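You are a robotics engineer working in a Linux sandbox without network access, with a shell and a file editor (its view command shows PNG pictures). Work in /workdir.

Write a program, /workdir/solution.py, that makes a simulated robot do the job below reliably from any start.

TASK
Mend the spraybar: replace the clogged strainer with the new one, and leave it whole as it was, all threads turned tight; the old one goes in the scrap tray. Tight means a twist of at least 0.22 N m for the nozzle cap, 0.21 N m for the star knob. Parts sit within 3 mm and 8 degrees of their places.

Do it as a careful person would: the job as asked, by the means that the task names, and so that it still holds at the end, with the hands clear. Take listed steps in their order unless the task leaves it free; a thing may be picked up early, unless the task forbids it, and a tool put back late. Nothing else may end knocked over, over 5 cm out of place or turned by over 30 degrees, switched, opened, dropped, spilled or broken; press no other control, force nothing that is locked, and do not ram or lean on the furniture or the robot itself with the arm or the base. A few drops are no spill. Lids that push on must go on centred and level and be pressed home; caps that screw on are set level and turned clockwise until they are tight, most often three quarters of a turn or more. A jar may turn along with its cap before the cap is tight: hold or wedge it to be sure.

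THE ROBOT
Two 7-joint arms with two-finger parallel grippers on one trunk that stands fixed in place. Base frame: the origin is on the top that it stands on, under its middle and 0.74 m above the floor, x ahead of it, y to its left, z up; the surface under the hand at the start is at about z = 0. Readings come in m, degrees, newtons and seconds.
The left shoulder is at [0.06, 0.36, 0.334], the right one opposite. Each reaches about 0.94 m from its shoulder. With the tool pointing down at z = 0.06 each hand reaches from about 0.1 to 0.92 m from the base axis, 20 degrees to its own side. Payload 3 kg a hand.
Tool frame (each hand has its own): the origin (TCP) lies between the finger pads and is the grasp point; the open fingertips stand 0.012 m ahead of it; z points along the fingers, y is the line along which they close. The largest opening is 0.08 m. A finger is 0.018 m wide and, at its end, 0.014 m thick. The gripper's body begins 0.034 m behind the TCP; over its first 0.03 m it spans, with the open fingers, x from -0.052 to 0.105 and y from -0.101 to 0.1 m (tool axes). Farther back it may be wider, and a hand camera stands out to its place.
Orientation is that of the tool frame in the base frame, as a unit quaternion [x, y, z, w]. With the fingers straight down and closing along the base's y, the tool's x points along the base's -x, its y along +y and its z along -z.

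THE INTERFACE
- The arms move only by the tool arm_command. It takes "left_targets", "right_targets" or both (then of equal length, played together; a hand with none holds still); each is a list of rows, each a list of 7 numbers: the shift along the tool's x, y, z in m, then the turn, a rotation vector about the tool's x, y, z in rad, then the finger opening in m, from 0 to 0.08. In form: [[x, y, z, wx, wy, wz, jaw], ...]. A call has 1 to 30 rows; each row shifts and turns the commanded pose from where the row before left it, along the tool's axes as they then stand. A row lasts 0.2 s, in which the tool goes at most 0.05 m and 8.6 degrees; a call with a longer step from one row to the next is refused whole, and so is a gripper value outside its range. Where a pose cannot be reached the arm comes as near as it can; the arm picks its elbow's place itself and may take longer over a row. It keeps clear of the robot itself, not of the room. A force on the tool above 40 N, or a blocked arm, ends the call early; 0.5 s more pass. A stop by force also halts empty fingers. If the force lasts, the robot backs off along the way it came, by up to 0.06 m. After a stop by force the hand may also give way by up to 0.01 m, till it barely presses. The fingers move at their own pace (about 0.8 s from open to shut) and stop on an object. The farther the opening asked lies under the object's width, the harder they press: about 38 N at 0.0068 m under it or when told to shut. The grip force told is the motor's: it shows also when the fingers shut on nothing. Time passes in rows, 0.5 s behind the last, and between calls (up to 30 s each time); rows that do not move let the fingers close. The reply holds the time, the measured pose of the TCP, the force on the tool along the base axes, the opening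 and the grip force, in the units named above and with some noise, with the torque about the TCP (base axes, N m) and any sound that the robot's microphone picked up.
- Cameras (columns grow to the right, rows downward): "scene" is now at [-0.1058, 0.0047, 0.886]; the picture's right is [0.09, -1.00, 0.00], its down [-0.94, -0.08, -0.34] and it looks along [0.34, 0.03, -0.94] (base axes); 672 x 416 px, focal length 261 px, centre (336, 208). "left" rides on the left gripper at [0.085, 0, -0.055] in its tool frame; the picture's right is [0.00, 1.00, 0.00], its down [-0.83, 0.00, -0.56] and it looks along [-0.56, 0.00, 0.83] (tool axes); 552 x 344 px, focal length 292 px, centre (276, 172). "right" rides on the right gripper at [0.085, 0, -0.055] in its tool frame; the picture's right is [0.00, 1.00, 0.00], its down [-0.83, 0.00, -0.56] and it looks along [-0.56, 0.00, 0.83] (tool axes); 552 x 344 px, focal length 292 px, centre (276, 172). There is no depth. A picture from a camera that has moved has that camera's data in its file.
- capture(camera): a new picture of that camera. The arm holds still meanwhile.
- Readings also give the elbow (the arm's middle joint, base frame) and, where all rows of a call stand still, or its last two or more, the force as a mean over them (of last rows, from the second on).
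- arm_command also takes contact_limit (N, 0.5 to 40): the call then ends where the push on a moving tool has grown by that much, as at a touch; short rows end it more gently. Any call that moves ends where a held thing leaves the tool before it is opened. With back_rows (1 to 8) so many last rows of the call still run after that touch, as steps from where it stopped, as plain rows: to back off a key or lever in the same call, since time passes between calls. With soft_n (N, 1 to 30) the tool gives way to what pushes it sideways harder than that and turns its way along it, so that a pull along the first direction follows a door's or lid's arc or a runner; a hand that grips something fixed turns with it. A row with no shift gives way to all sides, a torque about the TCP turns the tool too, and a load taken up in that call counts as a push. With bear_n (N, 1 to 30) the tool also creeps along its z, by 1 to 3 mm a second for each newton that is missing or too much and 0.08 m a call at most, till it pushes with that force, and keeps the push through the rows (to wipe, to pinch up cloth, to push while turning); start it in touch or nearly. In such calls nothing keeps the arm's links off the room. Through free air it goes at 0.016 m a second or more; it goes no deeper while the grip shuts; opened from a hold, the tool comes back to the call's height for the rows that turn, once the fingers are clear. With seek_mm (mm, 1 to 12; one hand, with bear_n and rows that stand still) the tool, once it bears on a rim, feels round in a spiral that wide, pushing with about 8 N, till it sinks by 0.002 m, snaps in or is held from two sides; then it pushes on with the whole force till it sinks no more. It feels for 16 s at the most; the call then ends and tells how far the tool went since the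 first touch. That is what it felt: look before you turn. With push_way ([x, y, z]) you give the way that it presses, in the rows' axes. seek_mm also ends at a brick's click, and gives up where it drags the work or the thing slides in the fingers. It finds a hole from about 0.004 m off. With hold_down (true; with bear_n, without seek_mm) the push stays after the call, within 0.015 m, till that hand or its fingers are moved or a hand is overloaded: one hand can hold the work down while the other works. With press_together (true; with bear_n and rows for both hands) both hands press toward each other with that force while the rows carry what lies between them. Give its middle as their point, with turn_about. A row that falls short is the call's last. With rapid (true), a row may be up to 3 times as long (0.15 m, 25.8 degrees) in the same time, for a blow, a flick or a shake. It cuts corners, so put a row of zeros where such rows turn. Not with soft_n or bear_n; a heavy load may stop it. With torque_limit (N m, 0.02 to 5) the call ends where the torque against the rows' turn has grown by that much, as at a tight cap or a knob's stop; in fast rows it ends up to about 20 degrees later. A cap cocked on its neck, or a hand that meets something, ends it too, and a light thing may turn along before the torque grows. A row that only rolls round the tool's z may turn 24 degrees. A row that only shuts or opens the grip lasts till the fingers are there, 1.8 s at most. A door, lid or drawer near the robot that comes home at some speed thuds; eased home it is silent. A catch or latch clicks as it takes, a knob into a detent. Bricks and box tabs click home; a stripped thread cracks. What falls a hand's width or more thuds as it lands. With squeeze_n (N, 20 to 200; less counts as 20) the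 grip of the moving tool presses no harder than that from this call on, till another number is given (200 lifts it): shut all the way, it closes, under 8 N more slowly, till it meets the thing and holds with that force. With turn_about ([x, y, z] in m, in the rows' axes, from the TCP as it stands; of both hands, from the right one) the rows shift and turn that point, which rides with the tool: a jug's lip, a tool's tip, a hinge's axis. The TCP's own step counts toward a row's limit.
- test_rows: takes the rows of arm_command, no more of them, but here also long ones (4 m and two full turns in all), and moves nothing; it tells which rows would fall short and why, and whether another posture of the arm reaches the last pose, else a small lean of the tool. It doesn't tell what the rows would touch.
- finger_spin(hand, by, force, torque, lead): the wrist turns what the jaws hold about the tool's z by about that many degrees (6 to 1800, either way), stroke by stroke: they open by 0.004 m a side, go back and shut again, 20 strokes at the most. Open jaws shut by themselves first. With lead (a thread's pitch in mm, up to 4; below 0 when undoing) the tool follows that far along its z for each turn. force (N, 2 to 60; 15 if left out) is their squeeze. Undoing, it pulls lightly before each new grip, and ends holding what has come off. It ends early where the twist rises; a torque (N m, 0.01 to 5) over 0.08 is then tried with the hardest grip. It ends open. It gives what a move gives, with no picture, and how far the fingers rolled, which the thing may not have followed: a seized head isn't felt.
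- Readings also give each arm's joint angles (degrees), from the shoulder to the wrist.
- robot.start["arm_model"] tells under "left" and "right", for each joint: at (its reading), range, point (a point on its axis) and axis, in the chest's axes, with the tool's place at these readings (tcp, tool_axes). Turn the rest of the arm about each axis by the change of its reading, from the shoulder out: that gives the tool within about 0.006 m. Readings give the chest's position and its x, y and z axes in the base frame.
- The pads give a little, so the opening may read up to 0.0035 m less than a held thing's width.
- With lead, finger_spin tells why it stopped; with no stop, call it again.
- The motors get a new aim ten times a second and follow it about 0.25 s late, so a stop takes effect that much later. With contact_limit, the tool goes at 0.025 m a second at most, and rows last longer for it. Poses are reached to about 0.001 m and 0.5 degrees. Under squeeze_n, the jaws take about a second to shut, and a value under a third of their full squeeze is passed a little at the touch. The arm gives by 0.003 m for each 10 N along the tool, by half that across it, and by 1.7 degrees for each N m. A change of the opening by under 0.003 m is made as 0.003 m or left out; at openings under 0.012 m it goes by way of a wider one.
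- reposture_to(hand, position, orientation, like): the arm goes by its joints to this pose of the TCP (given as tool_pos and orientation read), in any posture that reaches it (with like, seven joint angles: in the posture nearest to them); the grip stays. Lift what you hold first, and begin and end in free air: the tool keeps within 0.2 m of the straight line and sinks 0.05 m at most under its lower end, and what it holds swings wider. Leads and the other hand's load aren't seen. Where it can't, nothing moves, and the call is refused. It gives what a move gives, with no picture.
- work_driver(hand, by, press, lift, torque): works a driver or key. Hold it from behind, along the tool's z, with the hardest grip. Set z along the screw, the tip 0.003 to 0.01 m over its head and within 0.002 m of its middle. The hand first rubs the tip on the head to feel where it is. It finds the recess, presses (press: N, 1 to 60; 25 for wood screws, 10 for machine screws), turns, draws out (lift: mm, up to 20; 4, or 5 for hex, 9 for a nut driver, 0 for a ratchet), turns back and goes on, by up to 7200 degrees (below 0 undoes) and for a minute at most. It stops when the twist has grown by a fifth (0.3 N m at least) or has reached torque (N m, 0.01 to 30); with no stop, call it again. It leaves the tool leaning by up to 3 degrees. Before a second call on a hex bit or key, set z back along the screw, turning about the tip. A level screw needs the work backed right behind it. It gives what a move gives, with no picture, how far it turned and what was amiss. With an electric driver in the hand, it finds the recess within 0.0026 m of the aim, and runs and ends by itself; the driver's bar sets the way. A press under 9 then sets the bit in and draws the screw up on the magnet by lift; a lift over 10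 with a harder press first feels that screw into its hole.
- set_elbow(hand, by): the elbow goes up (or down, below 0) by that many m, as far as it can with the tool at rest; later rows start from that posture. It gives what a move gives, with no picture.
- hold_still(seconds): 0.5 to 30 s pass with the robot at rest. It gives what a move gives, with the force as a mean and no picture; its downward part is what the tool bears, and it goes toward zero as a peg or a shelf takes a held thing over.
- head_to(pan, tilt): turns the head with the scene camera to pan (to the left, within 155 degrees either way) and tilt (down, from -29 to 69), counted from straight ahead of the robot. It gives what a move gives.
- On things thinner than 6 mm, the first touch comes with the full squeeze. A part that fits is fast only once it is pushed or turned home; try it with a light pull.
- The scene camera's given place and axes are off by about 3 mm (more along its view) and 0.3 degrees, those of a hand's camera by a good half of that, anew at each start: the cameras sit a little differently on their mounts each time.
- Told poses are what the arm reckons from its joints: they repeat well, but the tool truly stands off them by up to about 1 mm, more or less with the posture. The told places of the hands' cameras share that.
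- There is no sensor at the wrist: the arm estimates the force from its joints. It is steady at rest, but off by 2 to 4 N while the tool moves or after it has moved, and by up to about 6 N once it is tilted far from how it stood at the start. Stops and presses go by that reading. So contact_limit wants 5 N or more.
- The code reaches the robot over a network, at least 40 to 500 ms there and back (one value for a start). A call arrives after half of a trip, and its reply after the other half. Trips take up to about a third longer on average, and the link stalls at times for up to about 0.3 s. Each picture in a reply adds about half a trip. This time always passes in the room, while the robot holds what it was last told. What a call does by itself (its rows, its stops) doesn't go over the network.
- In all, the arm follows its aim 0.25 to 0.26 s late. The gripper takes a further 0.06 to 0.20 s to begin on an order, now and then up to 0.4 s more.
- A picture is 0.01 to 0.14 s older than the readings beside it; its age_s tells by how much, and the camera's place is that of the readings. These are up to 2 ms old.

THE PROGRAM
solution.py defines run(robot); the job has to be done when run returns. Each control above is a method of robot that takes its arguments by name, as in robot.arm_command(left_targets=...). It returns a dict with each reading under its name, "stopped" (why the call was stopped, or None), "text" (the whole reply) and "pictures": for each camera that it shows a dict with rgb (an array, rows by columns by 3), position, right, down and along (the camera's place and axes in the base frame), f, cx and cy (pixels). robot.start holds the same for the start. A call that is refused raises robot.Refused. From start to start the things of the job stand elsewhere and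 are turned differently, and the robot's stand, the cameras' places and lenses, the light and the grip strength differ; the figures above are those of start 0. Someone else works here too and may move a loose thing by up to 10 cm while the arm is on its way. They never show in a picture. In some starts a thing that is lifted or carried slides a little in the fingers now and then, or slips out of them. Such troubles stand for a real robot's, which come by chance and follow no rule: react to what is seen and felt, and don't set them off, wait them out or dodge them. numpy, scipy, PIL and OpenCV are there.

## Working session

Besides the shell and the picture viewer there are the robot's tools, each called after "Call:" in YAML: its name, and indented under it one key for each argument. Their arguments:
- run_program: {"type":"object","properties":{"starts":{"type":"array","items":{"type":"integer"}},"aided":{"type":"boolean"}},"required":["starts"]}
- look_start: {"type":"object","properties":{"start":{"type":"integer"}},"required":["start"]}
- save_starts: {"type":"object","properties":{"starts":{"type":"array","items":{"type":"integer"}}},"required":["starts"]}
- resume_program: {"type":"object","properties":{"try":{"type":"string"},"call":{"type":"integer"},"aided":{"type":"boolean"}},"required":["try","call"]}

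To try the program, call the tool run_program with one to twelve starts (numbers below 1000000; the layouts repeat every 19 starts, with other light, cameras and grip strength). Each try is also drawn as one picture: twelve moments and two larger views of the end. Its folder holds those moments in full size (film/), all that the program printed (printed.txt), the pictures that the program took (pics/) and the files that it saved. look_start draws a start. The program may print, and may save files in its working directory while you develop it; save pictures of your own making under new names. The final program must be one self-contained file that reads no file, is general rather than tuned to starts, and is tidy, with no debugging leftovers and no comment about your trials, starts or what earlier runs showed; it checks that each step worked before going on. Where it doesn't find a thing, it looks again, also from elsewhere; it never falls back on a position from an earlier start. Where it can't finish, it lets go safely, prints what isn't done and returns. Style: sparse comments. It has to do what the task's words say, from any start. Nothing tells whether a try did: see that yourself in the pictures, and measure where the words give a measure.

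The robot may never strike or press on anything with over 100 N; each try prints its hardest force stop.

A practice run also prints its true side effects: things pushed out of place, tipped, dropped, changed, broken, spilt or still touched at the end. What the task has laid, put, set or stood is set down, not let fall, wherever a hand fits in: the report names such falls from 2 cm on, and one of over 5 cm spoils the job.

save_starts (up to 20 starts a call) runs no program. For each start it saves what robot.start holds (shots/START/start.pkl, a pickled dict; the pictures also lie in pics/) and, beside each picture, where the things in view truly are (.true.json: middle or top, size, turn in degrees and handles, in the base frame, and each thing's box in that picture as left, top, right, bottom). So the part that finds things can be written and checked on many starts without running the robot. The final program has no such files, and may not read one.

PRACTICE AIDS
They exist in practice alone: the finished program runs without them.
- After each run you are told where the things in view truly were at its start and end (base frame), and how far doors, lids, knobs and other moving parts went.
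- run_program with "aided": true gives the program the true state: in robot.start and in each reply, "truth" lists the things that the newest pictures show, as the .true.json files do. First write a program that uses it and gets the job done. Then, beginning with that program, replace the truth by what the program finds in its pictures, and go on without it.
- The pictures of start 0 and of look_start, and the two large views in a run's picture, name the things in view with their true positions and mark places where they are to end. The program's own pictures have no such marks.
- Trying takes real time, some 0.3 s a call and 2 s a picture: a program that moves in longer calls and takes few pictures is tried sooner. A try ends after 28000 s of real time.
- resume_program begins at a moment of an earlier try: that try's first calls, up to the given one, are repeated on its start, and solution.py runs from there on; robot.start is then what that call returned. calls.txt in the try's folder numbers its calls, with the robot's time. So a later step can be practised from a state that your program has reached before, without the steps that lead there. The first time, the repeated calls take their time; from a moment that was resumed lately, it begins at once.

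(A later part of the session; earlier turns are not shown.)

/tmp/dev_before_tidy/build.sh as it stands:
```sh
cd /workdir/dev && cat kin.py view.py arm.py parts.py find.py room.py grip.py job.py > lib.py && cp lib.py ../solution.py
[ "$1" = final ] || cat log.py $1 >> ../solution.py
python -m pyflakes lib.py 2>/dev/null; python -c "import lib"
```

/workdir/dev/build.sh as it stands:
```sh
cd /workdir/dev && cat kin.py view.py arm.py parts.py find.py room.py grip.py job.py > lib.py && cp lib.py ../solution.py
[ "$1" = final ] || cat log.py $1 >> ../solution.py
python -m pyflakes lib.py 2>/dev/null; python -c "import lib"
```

```bash
cd /workdir; sed -n 1120,1500p dev/lib.py
```

```text
        cost[p[:, 2] + (R[:, 2] @ HAND.T).min(1) < 0.004] = np.inf
        for at in (p, np.maximum(p, [-1, -1, 0.15])):
            fits = np.isfinite(cost)
            if fits.any():
                cost[fits] += self.room.strain(arm, at[fits], R[fits]) / 2
        return cost + 0.6 * (arm is not self.arm)

    # Looking

    def survey(self):
        for arm in self.arms:
            hub, z = arm.chain.shoulder, np.clip(arm.p[2], 0.30, 0.35)
            out = unit((arm.p - hub) * [1, 1, 0])
            drawn_in = np.r_[(arm.p - 0.03 * out)[:2], z], np.r_[(hub + 0.37 * out)[:2], 0.34]
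            arm.follow([(p, arm.R) for p in drawn_in], jaw=0.08)
        self.arms[1].posture(PARKED_JOINTS)
        views = []
        for shift in ((0, 0), (-0.03, 0.1), (-0.03, -0.1)):
            for arm in self.arms:
                if self.arm:
                    self.arm.posture(PARKED_JOINTS)
                self.arm = arm
                arm.posture(READY_JOINTS)
                for place, tilt in SURVEY[arm.name]:
                    arm.move(looking_at(np.r_[np.add(place, shift), 0], 0.54, facing(0, tilt)), facing(0, tilt))
                    views.append(arm.look())
                arm.posture(READY_JOINTS)
            count, middle, yaw = max(map(find_bar, views), key=lambda found: found[0])
            if count > 3.3:
                break
        else:
            raise Trouble('the spraybar was not found')
        self.set_bar(middle, about_z(yaw))
        for knob, x in zip(self.knobs, STUDS):
            knob.assign(middle + x * self.bar_axes[:, 0], self.bar_axes)
        leaflet = find_leaflet(views, middle, self.bar_axes)
        if leaflet:
            self.room.add_leaflet(*leaflet)
        for part in (self.tray, self.block, self.new):
            self.spot(part, views)
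        for view in views:
            pixels = view.project(BENCH)
            self.bare |= view.inside(pixels) & (pixels[..., 1] < 245) & (view.lookup(view.saturation, pixels) < 0.15)

    def set_bar(self, middle, axes):
        self.bar, self.bar_axes = middle, axes
        self.room.add_bar(middle, axes)
        self.guard.assign(middle, axes)

    def lookalikes(self, part):
        """Solids that may show patches of the part's colour."""
        alike = part.kind.colour in ('gold', 'brown')
        prisms = self.room.prisms(without=[part, self.held] if alike else [*self.room.parts, 'bar', 'necks', 'nozzles'])
        ends = [Prism(self.bar + side * (BENCH_HALF + 2) * self.bar_axes[:, 0], 0.04, self.bar_axes, (2, 4))
                for side in (-1, 1)]
        return [prism for prism in prisms if not prism.bottom] + ends + self.decoys

    def spot(self, part, views, within=np.inf):
        """Notes where the part rests, if one of the pictures shows it."""
        if part.kind is GUARD:
            match, foot, axes = find_guard(views[0], GUARD_EDGES[part.overturned], part.foot, part.axes, 0.012)
            found = match > 0.53
        else:
            supports = [] if part.kind.length else [
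                other.prism()._replace(top=TRAY_FLOOR) if other is self.tray else other.prism()
                for other in (self.guard, self.tray, self.block) if other.foot is not None]
            fits = [find_resting(view, part, within, self.lookalikes(part), supports) for view in views]
            misfit, foot, axes = min(fits, key=lambda fit: fit[0])
            found = misfit < 1.2
            if found and min(axes[2, 2], part.axes[2, 2]) > 0.95 and not part.kind.length:
                axes = about_z(heading(part.axes[:, 0]))
        if found:
            part.foot, part.axes, part.mounted = foot, axes, False
        return found

    def spot_on_seat(self, part, view):
        """Notes how high the part sits on its seat, if the picture shows it there."""
        kind = part.kind
        above = kind.thread or 0.006
        match, foot, _ = refine(view, part, part.seat + above / 2 * UP, self.bar_axes, self.bar_axes,
                                [0.002, 0.002, above / 2 + 0.005, 0])
        found = match > 0.45 and (kind is GUARD or coloured(view, part, foot, self.bar_axes))
        if found:
            part.foot, part.mounted = np.r_[part.seat[:2], foot[2]], True
            if part.axes[2, 2] < 0.99 or kind is GUARD:
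                part.axes = self.bar_axes
        return found

    def spot_guard(self, view, point):
        """Notes how the guard lies, if the picture shows it round the point and pictures from other sides agree."""
        guard = self.guard
        flat = about_z(heading(guard.axes[:, 0]))
        match, foot, axes = find_guard(view, GUARD_EDGES[False], point * [1, 1, 0], flat, 0.2)
        if match < 0.2:
            return False
        yaw = self.arm.yaw
        views = [view, *filter(None, (self.view_of(foot, 0.32, yaw + side * YAWS[4:12], (0, 15)) for side in (1, -1)))]
        fits = {overturned: gauge_guard(views, overturned, foot, axes) for overturned in GUARD_EDGES}
        overturned = fits[True][0] > fits[False][0]
        match, foot, axes = fits[overturned]
        if match < 0.78:
            return False
        guard.foot, guard.axes, guard.mounted, guard.overturned = foot, axes, False, overturned
        if foot[2] + guard.rise(axes) < 0.008:
            guard.flatten()
        return True

    def view_of(self, point, away, yaws=YAWS, tilts=(0, 15, 30)):
        """A picture of the point from the handiest direction, or None if there is none."""
        turns = lattice(yaws, tilts)
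        R = facing(turns[:, 0], turns[:, 1])
        p = looking_at(point, away, R)
        sight = point + np.linspace(0.035 / away, 1, 40)[:, None, None] * (p + R @ CAMERA_AT - point)
        hidden = distance(sight, self.room.prisms(without=self.room.loose())).min(0) < 0.008
        base = np.where(p[:, 2] > 0.36, np.inf, 2.0 * hidden + 0.5 * (p[:, 2] > 0.3))
        costs = {arm: base + self.rate(arm, p, R, np.vstack([HAND, fingers(0.08)]), least=0.012)
                 + (swing(R, arm.R) / 350 if arm is self.arm else 0.9)
                 for arm in ([self.arm] if self.held else self.arms)}
        return None if self.go_best(p, R, costs) is None else self.arm.look()

    def search(self, part):
        """Looks for a part, from close by its last place first and then farther afield."""
        last = self.bar + 0.2 * self.bar_axes[:, 0] if part.foot is None else part.foot * [1, 1, 0]
        looks = [(last, 0.3, YAWS)] + [(last, 0.33, YAWS[k:k + 4]) for k in range(0, 24, 4)]
        looks += [(self.bar + self.bar_axes @ [x, y, 0], 0.45, YAWS) for y in (0.08, -0.12) for x in (0.3, 0.0, -0.3)]
        by_seat = part.seat is not None and apart(last, part.seat) < 0.03
        for count, (point, away, yaws) in enumerate(looks):
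            if by_seat and count in (0, 3):
                view = self.view_of(part.seat + part.kind.height * UP, 0.17, YAWS[12:] if count else YAWS)
                if view and self.spot_on_seat(part, view):
                    return
            view = self.view_of(point, away, yaws)
            within = 0.15 if count < 3 and part.foot is not None else np.inf
            if view and (self.spot_guard(view, point) if part is self.guard else self.spot(part, [view], within)):
                for thing in (self.tray, self.block):
                    self.spot(thing, [view], 0.15)
                return
        raise Trouble(f'the {part.name} was not found')

    def calibrate(self, knob):
        """Finds how the hand's camera sits from pictures of a knob from several sides."""
        arm, top, working = self.arm, knob.foot + KNOB.height * UP, self.arm.told[1]
        views, pixels = [], []
        for offsets in ([0], [-105, -85, -65], [105, 85, 65], [0]):
            R = about_z(offsets) @ working
            p = np.tile(top + (0.024 if views else 0.06) * UP, (len(R), 1))
            cost = self.rate(arm, p, R, HAND, least=0.01) + np.arange(len(R))
            if self.go_best(p, R, {arm: cost}) is not None:
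                view = arm.look()
                foot, misfit = find_level(view, knob, top - KNOB.height * UP, 0.02)
                if misfit < 2.0:
                    top = foot + KNOB.height * UP
                    views.append(view)
                    pixels.append(view.project(top))
        if len(views) < 3:
            return

        def misses(x):
            for view in views:
                view.remount(x[:6])
            seen = [view.project([x[6], x[7], top[2]]) - pixel for view, pixel in zip(views, pixels)]
            return np.r_[np.concatenate(seen) / 0.7, x[:3] / 0.002, x[3:6] / 0.003]
        x = least_squares(misses, np.r_[np.zeros(6), top[:2]], x_scale=0.001, loss='soft_l1').x
        arm.mount = x[:6]
        knob.assign(x[6:], knob.axes)

    # Taking hold

    def placings(self, arm, part, hold, places, yaws):
        """Poses of the tool, with costs, that put a part so held down at the places; each way of resting in turn."""
        ways = list(rests(part, hold, places[0, 2])) or [(np.inf, facing(0), places[0, 2] + part.kind.grip)]
        cost, lean, z = (np.repeat(column, len(places), 0) for column in zip(*ways))
        R = about_z(np.tile(yaws, len(ways))) @ lean
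        p = (np.tile(places, (len(ways), 1)) - R @ hold.foot) * [1, 1, 0] + np.outer(z, UP)
        if part.kind is GUARD and places[0, 2] > 0:
            cost += 4.0 * (R @ hold.axes[:, 0] @ self.bar_axes[:, 0] < 0)
        return p, R, cost + self.rate(arm, p, R, HAND, [part])

    def goals(self, part, goal):
        """Places, and yaws of the tool there."""
        if goal == 'tray':
            options = lattice([-0.025, 0, 0.025], [-0.015, 0, 0.015], YAWS[::2])
            return self.tray.foot + (options * [1, 1, 0]) @ self.tray.axes.T + TRAY_FLOOR * UP, options[:, 2]
        yaws = heading(self.bar_axes[:, 0]) + (np.array([0.0, 180.0]) if part.kind is GUARD else YAWS)
        return np.tile(part.seat + part.kind.thread * UP, (len(yaws), 1)), yaws

    def onward(self, arm, part, p, R, cost, goal):
        """Adds to the costs of the best grips what it takes to reach the goal with them; the others get infinite."""
        total, known = np.full(len(cost), np.inf), {}
        for k in np.argsort(cost)[:np.isfinite(cost).sum()]:
            hold = clamped(part, part.foot, part.axes, p[k], R[k])
            key = tuple(hold.axes[:, 0 if part.kind is GUARD else 2].round(2))
            if key not in known and cost[k] < total.min() + 1:
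                if goal is None:
                    known[key] = min((rest[0] for rest in rests(part, hold, 0.0)), default=np.inf)
                elif goal == 'tray' or hold.lean < part.kind.slant:
                    known[key] = self.placings(arm, part, hold, *self.goals(part, goal))[2].min()
            total[k] = cost[k] + known.get(key, np.inf)
        return total + 1.5 * (goal == 'seat' and arm is not part.finder) + part.failed_arms.count(arm)

    def fitting_grips(self, part, tight, failed=()):
        """Poses and openings of the grips that the fingers have room for, and their costs for each arm."""
        p, R, jaw, cost = grips(part, tight)
        cost = cost + sum(2.0 * (swing(R, bad) < 10) for bad in failed)
        prisms, least = self.room.prisms(without=[part]), 0.001 if tight else 0.004
        if not part.mounted:
            cost += tightness(clearance(p, R, fingers(jaw), prisms), least)
        fits = np.flatnonzero(np.isfinite(cost))
        if len(fits) > 600:
            fits = fits[np.argsort(cost[fits] + tightness(clearance(p[fits], R[fits], HAND, prisms), least))[:1500]]
        p, R, jaw, cost = p[fits], R[fits], jaw[fits], cost[fits]
        return p, R, jaw, {arm: cost + self.rate(arm, p, R, HAND, [part], least) for arm in self.arms if len(fits)}

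    def hover(self, part, goal, failed):
        """Goes over the part; gives a grip's pose and opening, whether it is tight and whether it suits the goal."""
        for tight in (False, True):
            p, R, jaw, costs = self.fitting_grips(part, tight, failed)
            for aim in dict.fromkeys([None if tight and goal == 'seat' else goal, None]):
                options = {arm: self.onward(arm, part, p, R, cost, aim) for arm, cost in costs.items()}
                k = self.go_best(p, R, options, HOVER, jaw + 0.018 * (not tight))
                if k is not None:
                    return p[k], R[k], jaw[k], tight, aim == goal
        return None

    def prospect(self, part, p, R, goal):
        """What it would cost to take the held part up again for its goal, once it is put down from that pose."""
        part.foot, part.axes = p + R @ self.hold.foot, R @ self.hold.axes
        p, R, _, costs = self.fitting_grips(part, False)
        return min([60.0] + [self.onward(arm, part, p, R, cost, aim).min() + 6 * (aim is None)
                             for arm, cost in costs.items() for aim in (goal, None)])

    def take(self, part, goal, wanted):
        """Grips a part and lifts it clear; tells whether this grip will do for the goal."""
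        if part.mounted and part.kind.thread:
            self.unscrew(part)
            return goal is None
        failed, searched = [], False
        for _ in range(14):
            if part.foot is None:
                self.search(part)
            grip = self.hover(part, goal, failed)
            if grip is None:
                if searched or part.mounted:
                    self.make_room(part, wanted)
                else:
                    self.search(part)
                searched = True
                continue
            (p, R, jaw, tight, direct), arm, foot, axes = grip, self.arm, part.foot, part.axes
            seen = part.mounted or self.spot(part, [arm.look()], 0.15)
            if not (seen or searched):
                self.search(part)
                searched = True
            elif np.linalg.norm(part.foot - foot) < 0.004 and swing(part.axes, axes) < 9:
                change = about_z(heading((part.axes @ axes.T)[:, 0]))
                if self.grip(part, part.foot + change @ (p - foot), change @ R, jaw):
                    if tight or not part.standing:
                        self.look_at_hold((0.003, 0.0015, 0.005, 12))
                    return direct
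                failed.append(R)
                searched = False
                if not seen and len(failed) > 1:
                    self.decoys.append(part.prism())
                if part.mounted or not seen:
                    self.search(part)
        raise Trouble(f'could not grip the {part.name}')

    def grip(self, part, p, R, jaw):
        """Goes down and shuts the fingers; tells whether they hold the part."""
        arm = self.arm
        arm.move(p + HOVER / 2 * arm.back, R, jaw=jaw)
        if arm.move(p, step=0.004, contact_limit=12):
            arm.settle(p, R)
            arm.move(p, jaw=0.0, squeeze_n=40 if part.kind is GUARD else 25)
            if arm.opening > 0.75 * (part.kind.width if part.standing else min(part.kind.width, part.kind.height)):
                self.grasped(part, clamped(part, part.foot, part.axes, arm.p, arm.R))
                return True
            arm.move(p, jaw=jaw)
        arm.withdraw()
        return False

    def make_room(self, part, wanted):
        """Moves a part that has been put down close by out of the way, or else the part itself."""
        others = [other for other in self.room.loose(but=part) if other not in (self.old, self.tray, self.block)]
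        gaps = [distance(part.middle * [1, 1, 0], [other.prism()]) for other in others]
        if not wanted and min(gaps, default=1) < 0.05:
            with suppress(Trouble):
                return self.bring(others[np.argmin(gaps)], None, wanted=part)
        if self.held or part.mounted or not self.drag(part):
            raise Trouble(f'no hand fits at the {part.name}')

    def drags(self, part):
        """Moves that bring the part into the open, the best first, each with the tool's poses, openings and costs."""
        moves = np.vstack([circle(length, 0.0, 16) for length in (0.06, 0.03)])
        skin = part.foot + part.skin @ part.axes.T
        swept = skin + np.linspace(0.1, 1, 10)[:, None, None, None] * moves[:, None]
        gaps = distance(swept, self.room.prisms(without=[part]))
        rolling = np.linalg.norm(np.cross(moves, part.axes[:, 2]), axis=1) * (not part.standing)
        merit = (gaps[-1].min(1) + gaps[-1].mean(1)) / 2 - 0.5 * (gaps == 0).mean((0, 2)) - 0.5 * rolling
        p, R, jaw, cost = touches(part)
        points = np.concatenate([np.tile(HAND, (len(p), 1, 1)), fingers(jaw)], 1)
        start = {arm: cost + self.rate(arm, p, R, points, [part], 0.002) for arm in self.arms}
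        foot, plans = part.foot, []
        for k in np.argsort(-merit)[:14]:
            part.foot = foot + moves[k]
            grip = min([8.0] + [cost.min() for cost in self.fitting_grips(part, False)[-1].values()])
            part.foot = foot
            # A standing part topples unless the fingertip bears on it all along the way of the move.
            toppling = 40 * np.abs(R[:, :, 2] @ unit(moves[k])) * part.standing
            costs = {arm: cost + toppling + grip / 2 - 100 * merit[k] for arm, cost in start.items()}
            for arm, cost in costs.items():
                for share in np.linspace(1, 0.25, 4):
                    at = np.flatnonzero(np.isfinite(cost))
                    cost[at] += self.rate(arm, p[at] + share * moves[k], R[at], points[at], [part], 0.002) / 4
            plans.append((moves[k], p, R, jaw, costs))
        return sorted(plans, key=lambda plan: min(cost.min() for cost in plan[-1].values()))

    def drag(self, part):
        """Draws a part into the open with a fingertip on its top; tells whether a hand got there."""
        for move, p, R, jaw, costs in self.drags(part):
            k = self.go_best(p, R, costs, 0.015, jaw)
            if k is not None:
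                arm, p = self.arm, p[k] - 0.001 * unit(move)
                arm.move(p + 0.001 * UP, step=0.002, contact_limit=8)
                pressing = dict(bear_n=8, push_way=(R[k].T @ -UP).tolist())
                arm.follow([arm.told], rest=4, **pressing)
                arm.told = arm.p, R[k]
                arm.shift(move, step=0.004, contact_limit=20, **pressing)
                part.foot, arm.told = part.foot + (arm.p - p) * [1, 1, 0], (arm.p, R[k])
                arm.withdraw()
                self.search(part)
                return True
        return False

    def grasped(self, part, hold):
        self.held, self.hold = part, hold
        height = self.held_pose()[0][2]
        rise = part.kind.seat + part.kind.entry - height if height > 0.04 else 0.006
        part.mounted = False
        self.arm.shift((max(rise, 0.006) + 0.008) * UP, step=0.008)
        self.feel_hold()

    def held_pose(self):
        return self.arm.p + self.arm.R @ self.hold.foot, self.arm.R @ self.hold.axes

    def feel_hold(self):
        arm, part = self.arm, self.held
        if part and ('left the tool' in arm.reply['text'] or arm.opening < min(part.kind.width, part.kind.height) / 2):
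            part.foot, part.axes = self.held_pose()
            part.flatten()
            self.held = None
            raise Lost(f'the {part.name} slipped out')

    def look_at_hold(self, leeway=(0.0015, 0.0015, 0.012, 6)):
        """Notes how the held part has slid and swung in the fingers."""
        arm, part = self.arm, self.held
        across = unit(np.cross(UP, arm.R[:, 1]))
        frame = np.array([across, arm.R[:, 1], np.cross(across, arm.R[:, 1])]).T
        before = self.held_pose()
        leeway = np.multiply(leeway, [1, 1, 1, 0.5 if part.kind is GUARD else 1])
        match, foot, axes = refine(arm.look(), part, *before, frame, leeway)
        if match > 0.45:
            if swing(axes, before[1]) < (1 if part.kind is GUARD else 4):
                foot, axes = foot + (axes - before[1])[:, 2] * part.kind.height / 2, before[1]
            self.hold = clamped(part, foot, axes, arm.p, arm.R)

    def turn_over(self, part):
        """Passes the held guard to the other hand, which takes it from its far side."""
        giver = self.arm
        taker = self.arms[giver is self.arms[0]]
        self.home()
        taker.posture(READY_JOINTS)
        R = {arm: about_x(-90 * arm.chain.side) @ facing(0) for arm in self.arms}
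        arrived = giver.move(MEETING, R[giver], step=0.02)
        self.feel_hold()
        self.look_at_hold()
        foot, axes = self.held_pose()
        foot, axes = foot + GUARD.height * axes[:, 2], axes @ about_x(180)
        p = foot + GUARD.grip * axes[:, 2] + (giver.p[0] - foot[0] - 0.028) * axes[:, 0] / axes[0, 0]
        if (arrived and taker.move(p + 0.05 * axes[:, 2], R[taker], step=0.02, jaw=0.075)
                and taker.move(p, step=0.004, contact_limit=10)):
```

```bash
cd /workdir; sed -n 1500,1830p dev/lib.py
```

```text
                and taker.move(p, step=0.004, contact_limit=10)):
            taker.settle(p, R[taker])
            taker.move(p, jaw=0.0, squeeze_n=40)
            if abs(taker.opening - GUARD.width) < 0.004:
                giver.move(giver.told[0], jaw=0.075)
                giver, taker = taker, giver
                self.arm, self.hold, part.overturned = giver, clamped(part, foot, axes, giver.p, giver.R), False
        taker.move(taker.told[0], jaw=0.075)
        taker.shift(-0.06 * taker.R[:, 2], step=0.01)
        for arm in (taker, giver):
            arm.move(*arm.ready, step=0.02)
        taker.posture(PARKED_JOINTS)
        self.feel_hold()
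        giver.posture(READY_JOINTS)

    # Setting down

    def lower(self, part, place, yaw):
        """Lowers the held part onto the place beneath it; tells how far above that it has stopped."""
        arm = self.arm
        self.look_at_hold()
        p, R, _ = self.placings(arm, part, self.hold, place[None], [yaw])
        p, R = min(zip(p, R), key=lambda pose: swing(pose[1], arm.R))
        arm.settle(np.r_[p[:2], max(arm.told[0][2], p[2] + 0.005)], R)
        if arm.move(p + 0.004 * UP, step=0.0025, contact_limit=8):
            arm.move(p - 0.006 * UP, step=0.0012, contact_limit=8)
        self.feel_hold()
        return arm.p[2] - p[2]

    def let_go(self):
        arm, part = self.arm, self.held
        part.foot, part.axes = self.held_pose()
        self.held, arm.told = None, (arm.p, arm.R)
        arm.move(arm.p, jaw=arm.opening + 0.013)

    def set_down(self, part, place, yaw):
        """Tells whether the place was free and bore the part."""
        if not -0.005 < self.lower(part, place, yaw) < 0.012:
            self.arm.shift(0.02 * UP, step=0.008)
            return False
        self.let_go()
        self.arm.withdraw()
        if part is self.guard:
            part.flatten()
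        if not self.spot(part, [self.arm.look()], 0.1):
            self.search(part)
        return True

    def free_places(self, part, wanted, relay):
        """Places for the held part on bare bench, well apart from the rest, with yaws of the tool and costs."""
        places = BENCH[::2, ::2].reshape(-1, 3)
        places = places[np.abs(apart(places, self.arm.chain.shoulder) - 0.5) < 0.27]
        turns = wrap(YAWS[::2])
        yaws = self.arm.yaw + turns
        shape = part.skin[::2] if part.kind is GUARD else circle(part.kind.radius + 0.005, 0.0, 8)
        points = places[:, None, None] + shape @ about_z(yaws).transpose(0, 2, 1)
        cells = np.rint((points - BENCH[0, 0])[..., :2] / 0.01).astype(int).clip(0, np.array(self.bare.shape) - 1)
        room = distance(points, self.room.prisms(without=[part]), 0.07).min(2)
        inland = np.abs((places - self.bar) @ self.bar_axes[:, 0]) < BENCH_HALF - 0.2
        good = self.bare[cells[..., 0], cells[..., 1]].all(2) & (room > 0.02) & inland[:, None]
        for other in self.room.loose(but=part):
            good &= distance(points, [other.prism()]).min(2) > (0.09 if other in (self.new, wanted) else 0.04)
        cost = 6 * apart(places, self.arm.p if relay or part.seat is None else part.seat)[:, None] + 14 * (0.07 - room)
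        cost = np.where(good, cost + np.abs(turns) / (60 if part.kind is GUARD else 600), np.inf)
        best = np.argsort(cost.min(1))[:good.any(1).sum()]
        best = np.r_[best[:150], best[150::6]]
        places, yaws, cost = np.repeat(places[best], len(yaws), 0), np.tile(yaws, len(best)), cost[best]
        if relay and len(best):
            regrips = [self.rate(arm, places + part.kind.grip * UP, facing(yaws), HAND, [part], 0.006)
                       + 0.5 * (arm is not part.finder) for arm in self.arms]
            cost += np.min(regrips, 0).reshape(cost.shape).min(1, keepdims=True)
        return places, yaws, cost.ravel()

    def park(self, part, wanted=None, relay=None):
        """Puts the held part on the bench, away from the wanted one; on a relay, where a better grip can be had."""
        places, yaws, cost = self.free_places(part, wanted, relay)
        if len(places):
            p, R, strain = self.placings(self.arm, part, self.hold, places, yaws)
            at = np.arange(len(p)) % len(places)
            cost, options = cost[at] + strain, []
            for _ in range(40):
                k = cost.argmin()
                if np.isinf(cost[k]) or len(options) == 6:
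                    break
                poses = self.way(p[k], R[k], 0.016)
                if poses:
                    after = self.prospect(part, p[k], R[k], relay) if relay else 0.0
                    options.append((cost[k] + after + 8 * max(point[2] for point, _ in poses), k))
                cost[(apart(places, places[at[k]])[at] < 0.07) & ((swing(R, R[k]) < 70) | bool(poses))] = np.inf
            for _, k in sorted(options):
                if self.go(p[k], R[k], 0.016) and self.set_down(part, places[at[k]], yaws[at[k]]):
                    return
        raise Trouble(f'no room for the {part.name}')

    def in_tray(self, part):
        floor = self.tray.prism()
        return distance(part.middle * [1, 1, 0], [floor._replace(half=np.subtract(floor.half, 0.005))]) == 0

    def discard(self, part):
        """Sets the held part down in the tray; tells whether it has."""
        for _ in range(3):
            places, yaws = self.goals(part, 'tray')
            p, R, cost = self.placings(self.arm, part, self.hold, places, yaws)
            k = self.go_best(p, R, {self.arm: cost + 15 * np.resize(apart(places, self.tray.foot), len(p))}, 0.06)
            if k is None:
                return False
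            expected = self.tray.foot
            if not self.spot(self.tray, [self.arm.look()], 0.15):
                self.search(self.tray)
            elif apart(self.tray.foot, expected) < 0.01:
                self.arm.move(p[k] + 0.016 * UP, step=0.015)
                self.feel_hold()
                return self.set_down(part, places[k % len(places)], yaws[k % len(places)])
        return False

    def seat(self, part):
        """Lowers the held part into its place, feeling for the way in if it catches; tells whether it is in."""
        arm, kind = self.arm, part.kind
        places, yaws = self.goals(part, 'seat')
        p, R, cost = self.placings(arm, part, self.hold, places, yaws)
        lift = kind.entry - kind.thread + 0.014
        cost = cost + 0.3 * np.abs(R[:, :, 0] @ self.bar_axes[:, 0]) + swing(R, arm.R) / 1000
        k = self.go_best(p, R, {arm: cost}, lift)
        if k is None:
            return False

        def caught():
            self.look_at_hold()
            return self.held_pose()[0][2] > places[k, 2] + kind.short
        if self.lower(part, places[k], yaws[k]) > kind.short and caught():
            arm.follow([arm.told], rest=2, bear_n=8, seek_mm=4, push_way=(arm.told[1].T @ -UP).tolist())
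            arm.told = arm.p, arm.R
            self.feel_hold()
            if caught() and kind is not KNOB:
                arm.shift(lift * UP, step=0.008)
                return False
        part.mounted = True
        return True

    def bring(self, part, goal, wanted=None):
        """Takes a part to its goal: 'seat', 'tray', or None for a free place on the bench."""
        for _ in range(14):
            try:
                direct = self.take(part, goal, wanted)
                if goal is None:
                    return self.park(part, wanted)
                if direct and part.overturned:
                    self.turn_over(part)
                if not (direct and not part.overturned and (self.seat(part) if goal == 'seat' else self.discard(part))):
                    part.failed_arms += [self.arm] * direct
                    self.park(part, relay=goal)
            except Lost as trouble:
                print(trouble)
                self.arm.move(np.maximum(self.arm.p + 0.03 * UP, [-1, -1, 0.1]), jaw=0.08, step=0.02)
                self.search(part)
                if goal is None and part.foot[2] < (0 if part is self.guard else part.rise(part.axes)) + 0.002:
                    return None
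                if part is self.cap and goal and not part.mounted and not self.is_home(self.tip):
                    self.fit(self.tip)
                if goal == 'tray':
                    continue
            if part.mounted if goal == 'seat' else goal == 'tray' and self.in_tray(part):
                return None
        raise Trouble(f'could not bring the {part.name} to its place')

    # Threads

    def upright_over(self, part, lift):
        """Brings the handiest arm over the part's seat, fingers down, turned so that the wrist has room to roll."""
        R = facing(heading(self.bar_axes[:, 0]) + YAWS)
        p = np.tile(part.foot + part.kind.grip * UP, (len(R), 1))
        costs = {}
        for arm in self.arms:
            cost = self.rate(arm, p, R, HAND, [part])
            costs[arm] = cost + sum(np.roll(cost.clip(0, 5), k) for k in range(-3, 4)) / 3
            costs[arm] -= 2.0 * (arm is part.finder or (part.kind is KNOB and arm.mount is None))
        if self.go_best(p, R, costs, lift) is None:
            raise Trouble(f'the {part.name} is out of reach')

    def straddle(self, part):
        """Puts the open fingers round a threaded part on the bar, on its axis."""
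        kind = part.kind
        self.upright_over(part, 0.06 if kind is KNOB else 0.03)
        arm, R = self.arm, self.arm.told[1]
        if part.finder is None:
            part.finder = arm
            if arm.mount is None and kind is KNOB:
                self.calibrate(part)
            else:
                for lift in (0.06, 0.026) if kind is KNOB else (0.03,):
                    self.go(part.seat + kind.grip * UP, R, lift)
                    place, misfit = find_level(arm.look(), part, part.seat, 0.02 if kind is KNOB else 0.008)
                    if misfit < 2:
                        part.assign(place, part.axes)
        self.go(part.foot + kind.grip * UP, R, 0.026, kind.width + 0.016)
        arm.settle(part.foot + kind.grip * UP, R)

    def screw(self, part, way, until, **options):
        """Turns a part up (-1) or down (1) its thread, the hand on its axis; tells whether it came to the end."""
        arm, kind = self.arm, part.kind
        gone = 0.0
        while gone < 2.2 * kind.thread:
            reply = arm.spin(by=way * 1080, lead=way * kind.pitch, **options)
            if until in reply['text']:
                return True
            gone += max(abs(reply['fingers rolled']), 180) / 360 * kind.pitch / 1000
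            height = min(gone, kind.thread) if way < 0 else max(kind.thread - gone, 0.002)
            arm.settle(part.seat + (kind.grip + height) * UP, facing(arm.yaw))
        return False

    def unscrew(self, part):
        self.straddle(part)
        arm = self.arm
        if not self.screw(part, -1, 'come off', force=30, torque=1.0):
            raise Trouble(f'the {part.name} does not come off')
        self.grasped(part, clamped(part, arm.p - part.kind.grip * UP, part.axes, arm.p, arm.R))

    def tighten(self, part):
        """Tells whether the twist rose to the torque."""
        if self.hold.lean > 3 or abs(self.hold.foot[2] - part.kind.grip) > 0.004:
            self.let_go()
            part.foot = np.r_[part.seat[:2], part.foot[2]]
            self.arm.withdraw()
        if not self.held:
            self.straddle(part)
        self.held = None
        return self.screw(part, 1, 'torque asked', force=25, torque=TWIST)

    # The job

    def find_clogged(self):
        for x in (0.0, 0.08, -0.08):
            view = self.view_of(self.bar + self.bar_axes @ [x, 0, 0.05], 0.3)
            if view:
                tag = (view.on_level(np.argwhere(view.mask('orange'))[:, ::-1], 0.048) - self.bar) @ self.bar_axes
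                along = tag[(np.abs(tag[:, 1]) < 0.035), 0]
                votes = (np.abs(along[:, None] - NOZZLES) < 0.04).sum(0)
                if votes.max() > 40 and votes.max() > 0.7 * votes.sum():
                    if self.new.foot is None:
                        self.spot(self.new, [view])
                    return NOZZLES[votes.argmax()]
        raise Trouble('the tag on the clogged nozzle was not found')

    def remove_guard(self):
        right, left = (knob.seat * [1, 1, 0] for knob in self.knobs)
        self.set_bar((left + right) / 2, about_z(heading(left - right)))
        self.bring(self.guard, None)
        self.guard.finder = self.arm

    def remove_cap(self):
        x = self.find_clogged()
        self.room.add_bar(self.bar, self.bar_axes, opened=x)
        for part in (self.cap, self.tip, self.old):
            part.assign(self.bar + x * self.bar_axes[:, 0], self.bar_axes)
        self.bring(self.cap, None)
        for part in (self.tip, self.old, self.new):
            part.assign(self.cap.seat, self.bar_axes, mounted=part is not self.new)
            part.finder = self.cap.finder

    def discard_old(self):
        if self.tray.foot is None:
            self.search(self.tray)
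        try:
            self.bring(self.old, 'tray')
        except Trouble:
            if self.held or not self.in_tray(self.old):
                raise

    def is_home(self, part):
        """Looks, twice if need be, whether the part is all the way down on its seat."""
        for view in (self.arm.look, partial(self.view_of, part.seat + part.kind.height * UP, 0.16, tilts=(0,))):
            view = view()
            if view and self.spot_on_seat(part, view) and part.foot[2] < part.seat[2] + 0.003:
                part.foot = part.seat
                return True
        self.search(part)
        return part.mounted and part.foot[2] < part.seat[2] + 0.003

    def fit(self, part):
        """Puts a part back on the bar and makes sure that it is home, and tight if it has a thread."""
        for _ in range(4):
            self.bring(part, 'seat')
            tight = self.tighten(part) if part.kind.thread else True
            if self.held:
                self.let_go()
            self.arm.move(np.maximum(self.arm.told[0], [-1, -1, part.seat[2] + part.kind.grip + HOVER]), step=0.012)
            if self.is_home(part) and tight:
                return
        raise Trouble(f'the {part.name} does not go home')

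    def steps(self):
        return [('find the spraybar', self.survey),
                *((f'take off the {knob.name}', partial(self.bring, knob, None)) for knob in self.knobs),
                ('take off the guard', self.remove_guard),
                ('take off the cap', self.remove_cap),
                ('take out the tip', partial(self.bring, self.tip, None)),
                ('put the clogged strainer in the tray', self.discard_old),
                *((f'fit the {part.name}', partial(self.fit, part))
                  for part in (self.new, self.tip, self.cap, self.guard, *self.knobs[::-1]))]

    def stand_down(self):
        """Puts down whatever is in the hand and moves clear."""
        with suppress(Trouble):
            if self.held:
                self.park(self.held)
        if self.held:
            self.arm.move(self.arm.p * [1, 1, 0], step=0.004, contact_limit=8)
            self.let_go()
            self.arm.withdraw()
        if self.arm:
            self.home()


def run(robot):
    job = Job(robot)
    steps = job.steps()
    try:
        while steps:
            steps[0][1]()
            steps.pop(0)
    except Exception as trouble:
        print(f'Stopped: {trouble}. Not done:', '; '.join(name for name, _ in steps))
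    with suppress(Trouble, robot.Refused):
        job.stand_down()
```

```bash
cd /workdir; export OMP_NUM_THREADS=1; sh dev/build.sh final; cmp dev/lib.py solution.py && echo same; grep -n "truth\|open(\|pickle" solution.py; cp solution.py /tmp/final_v1.py
```

```text
same
```

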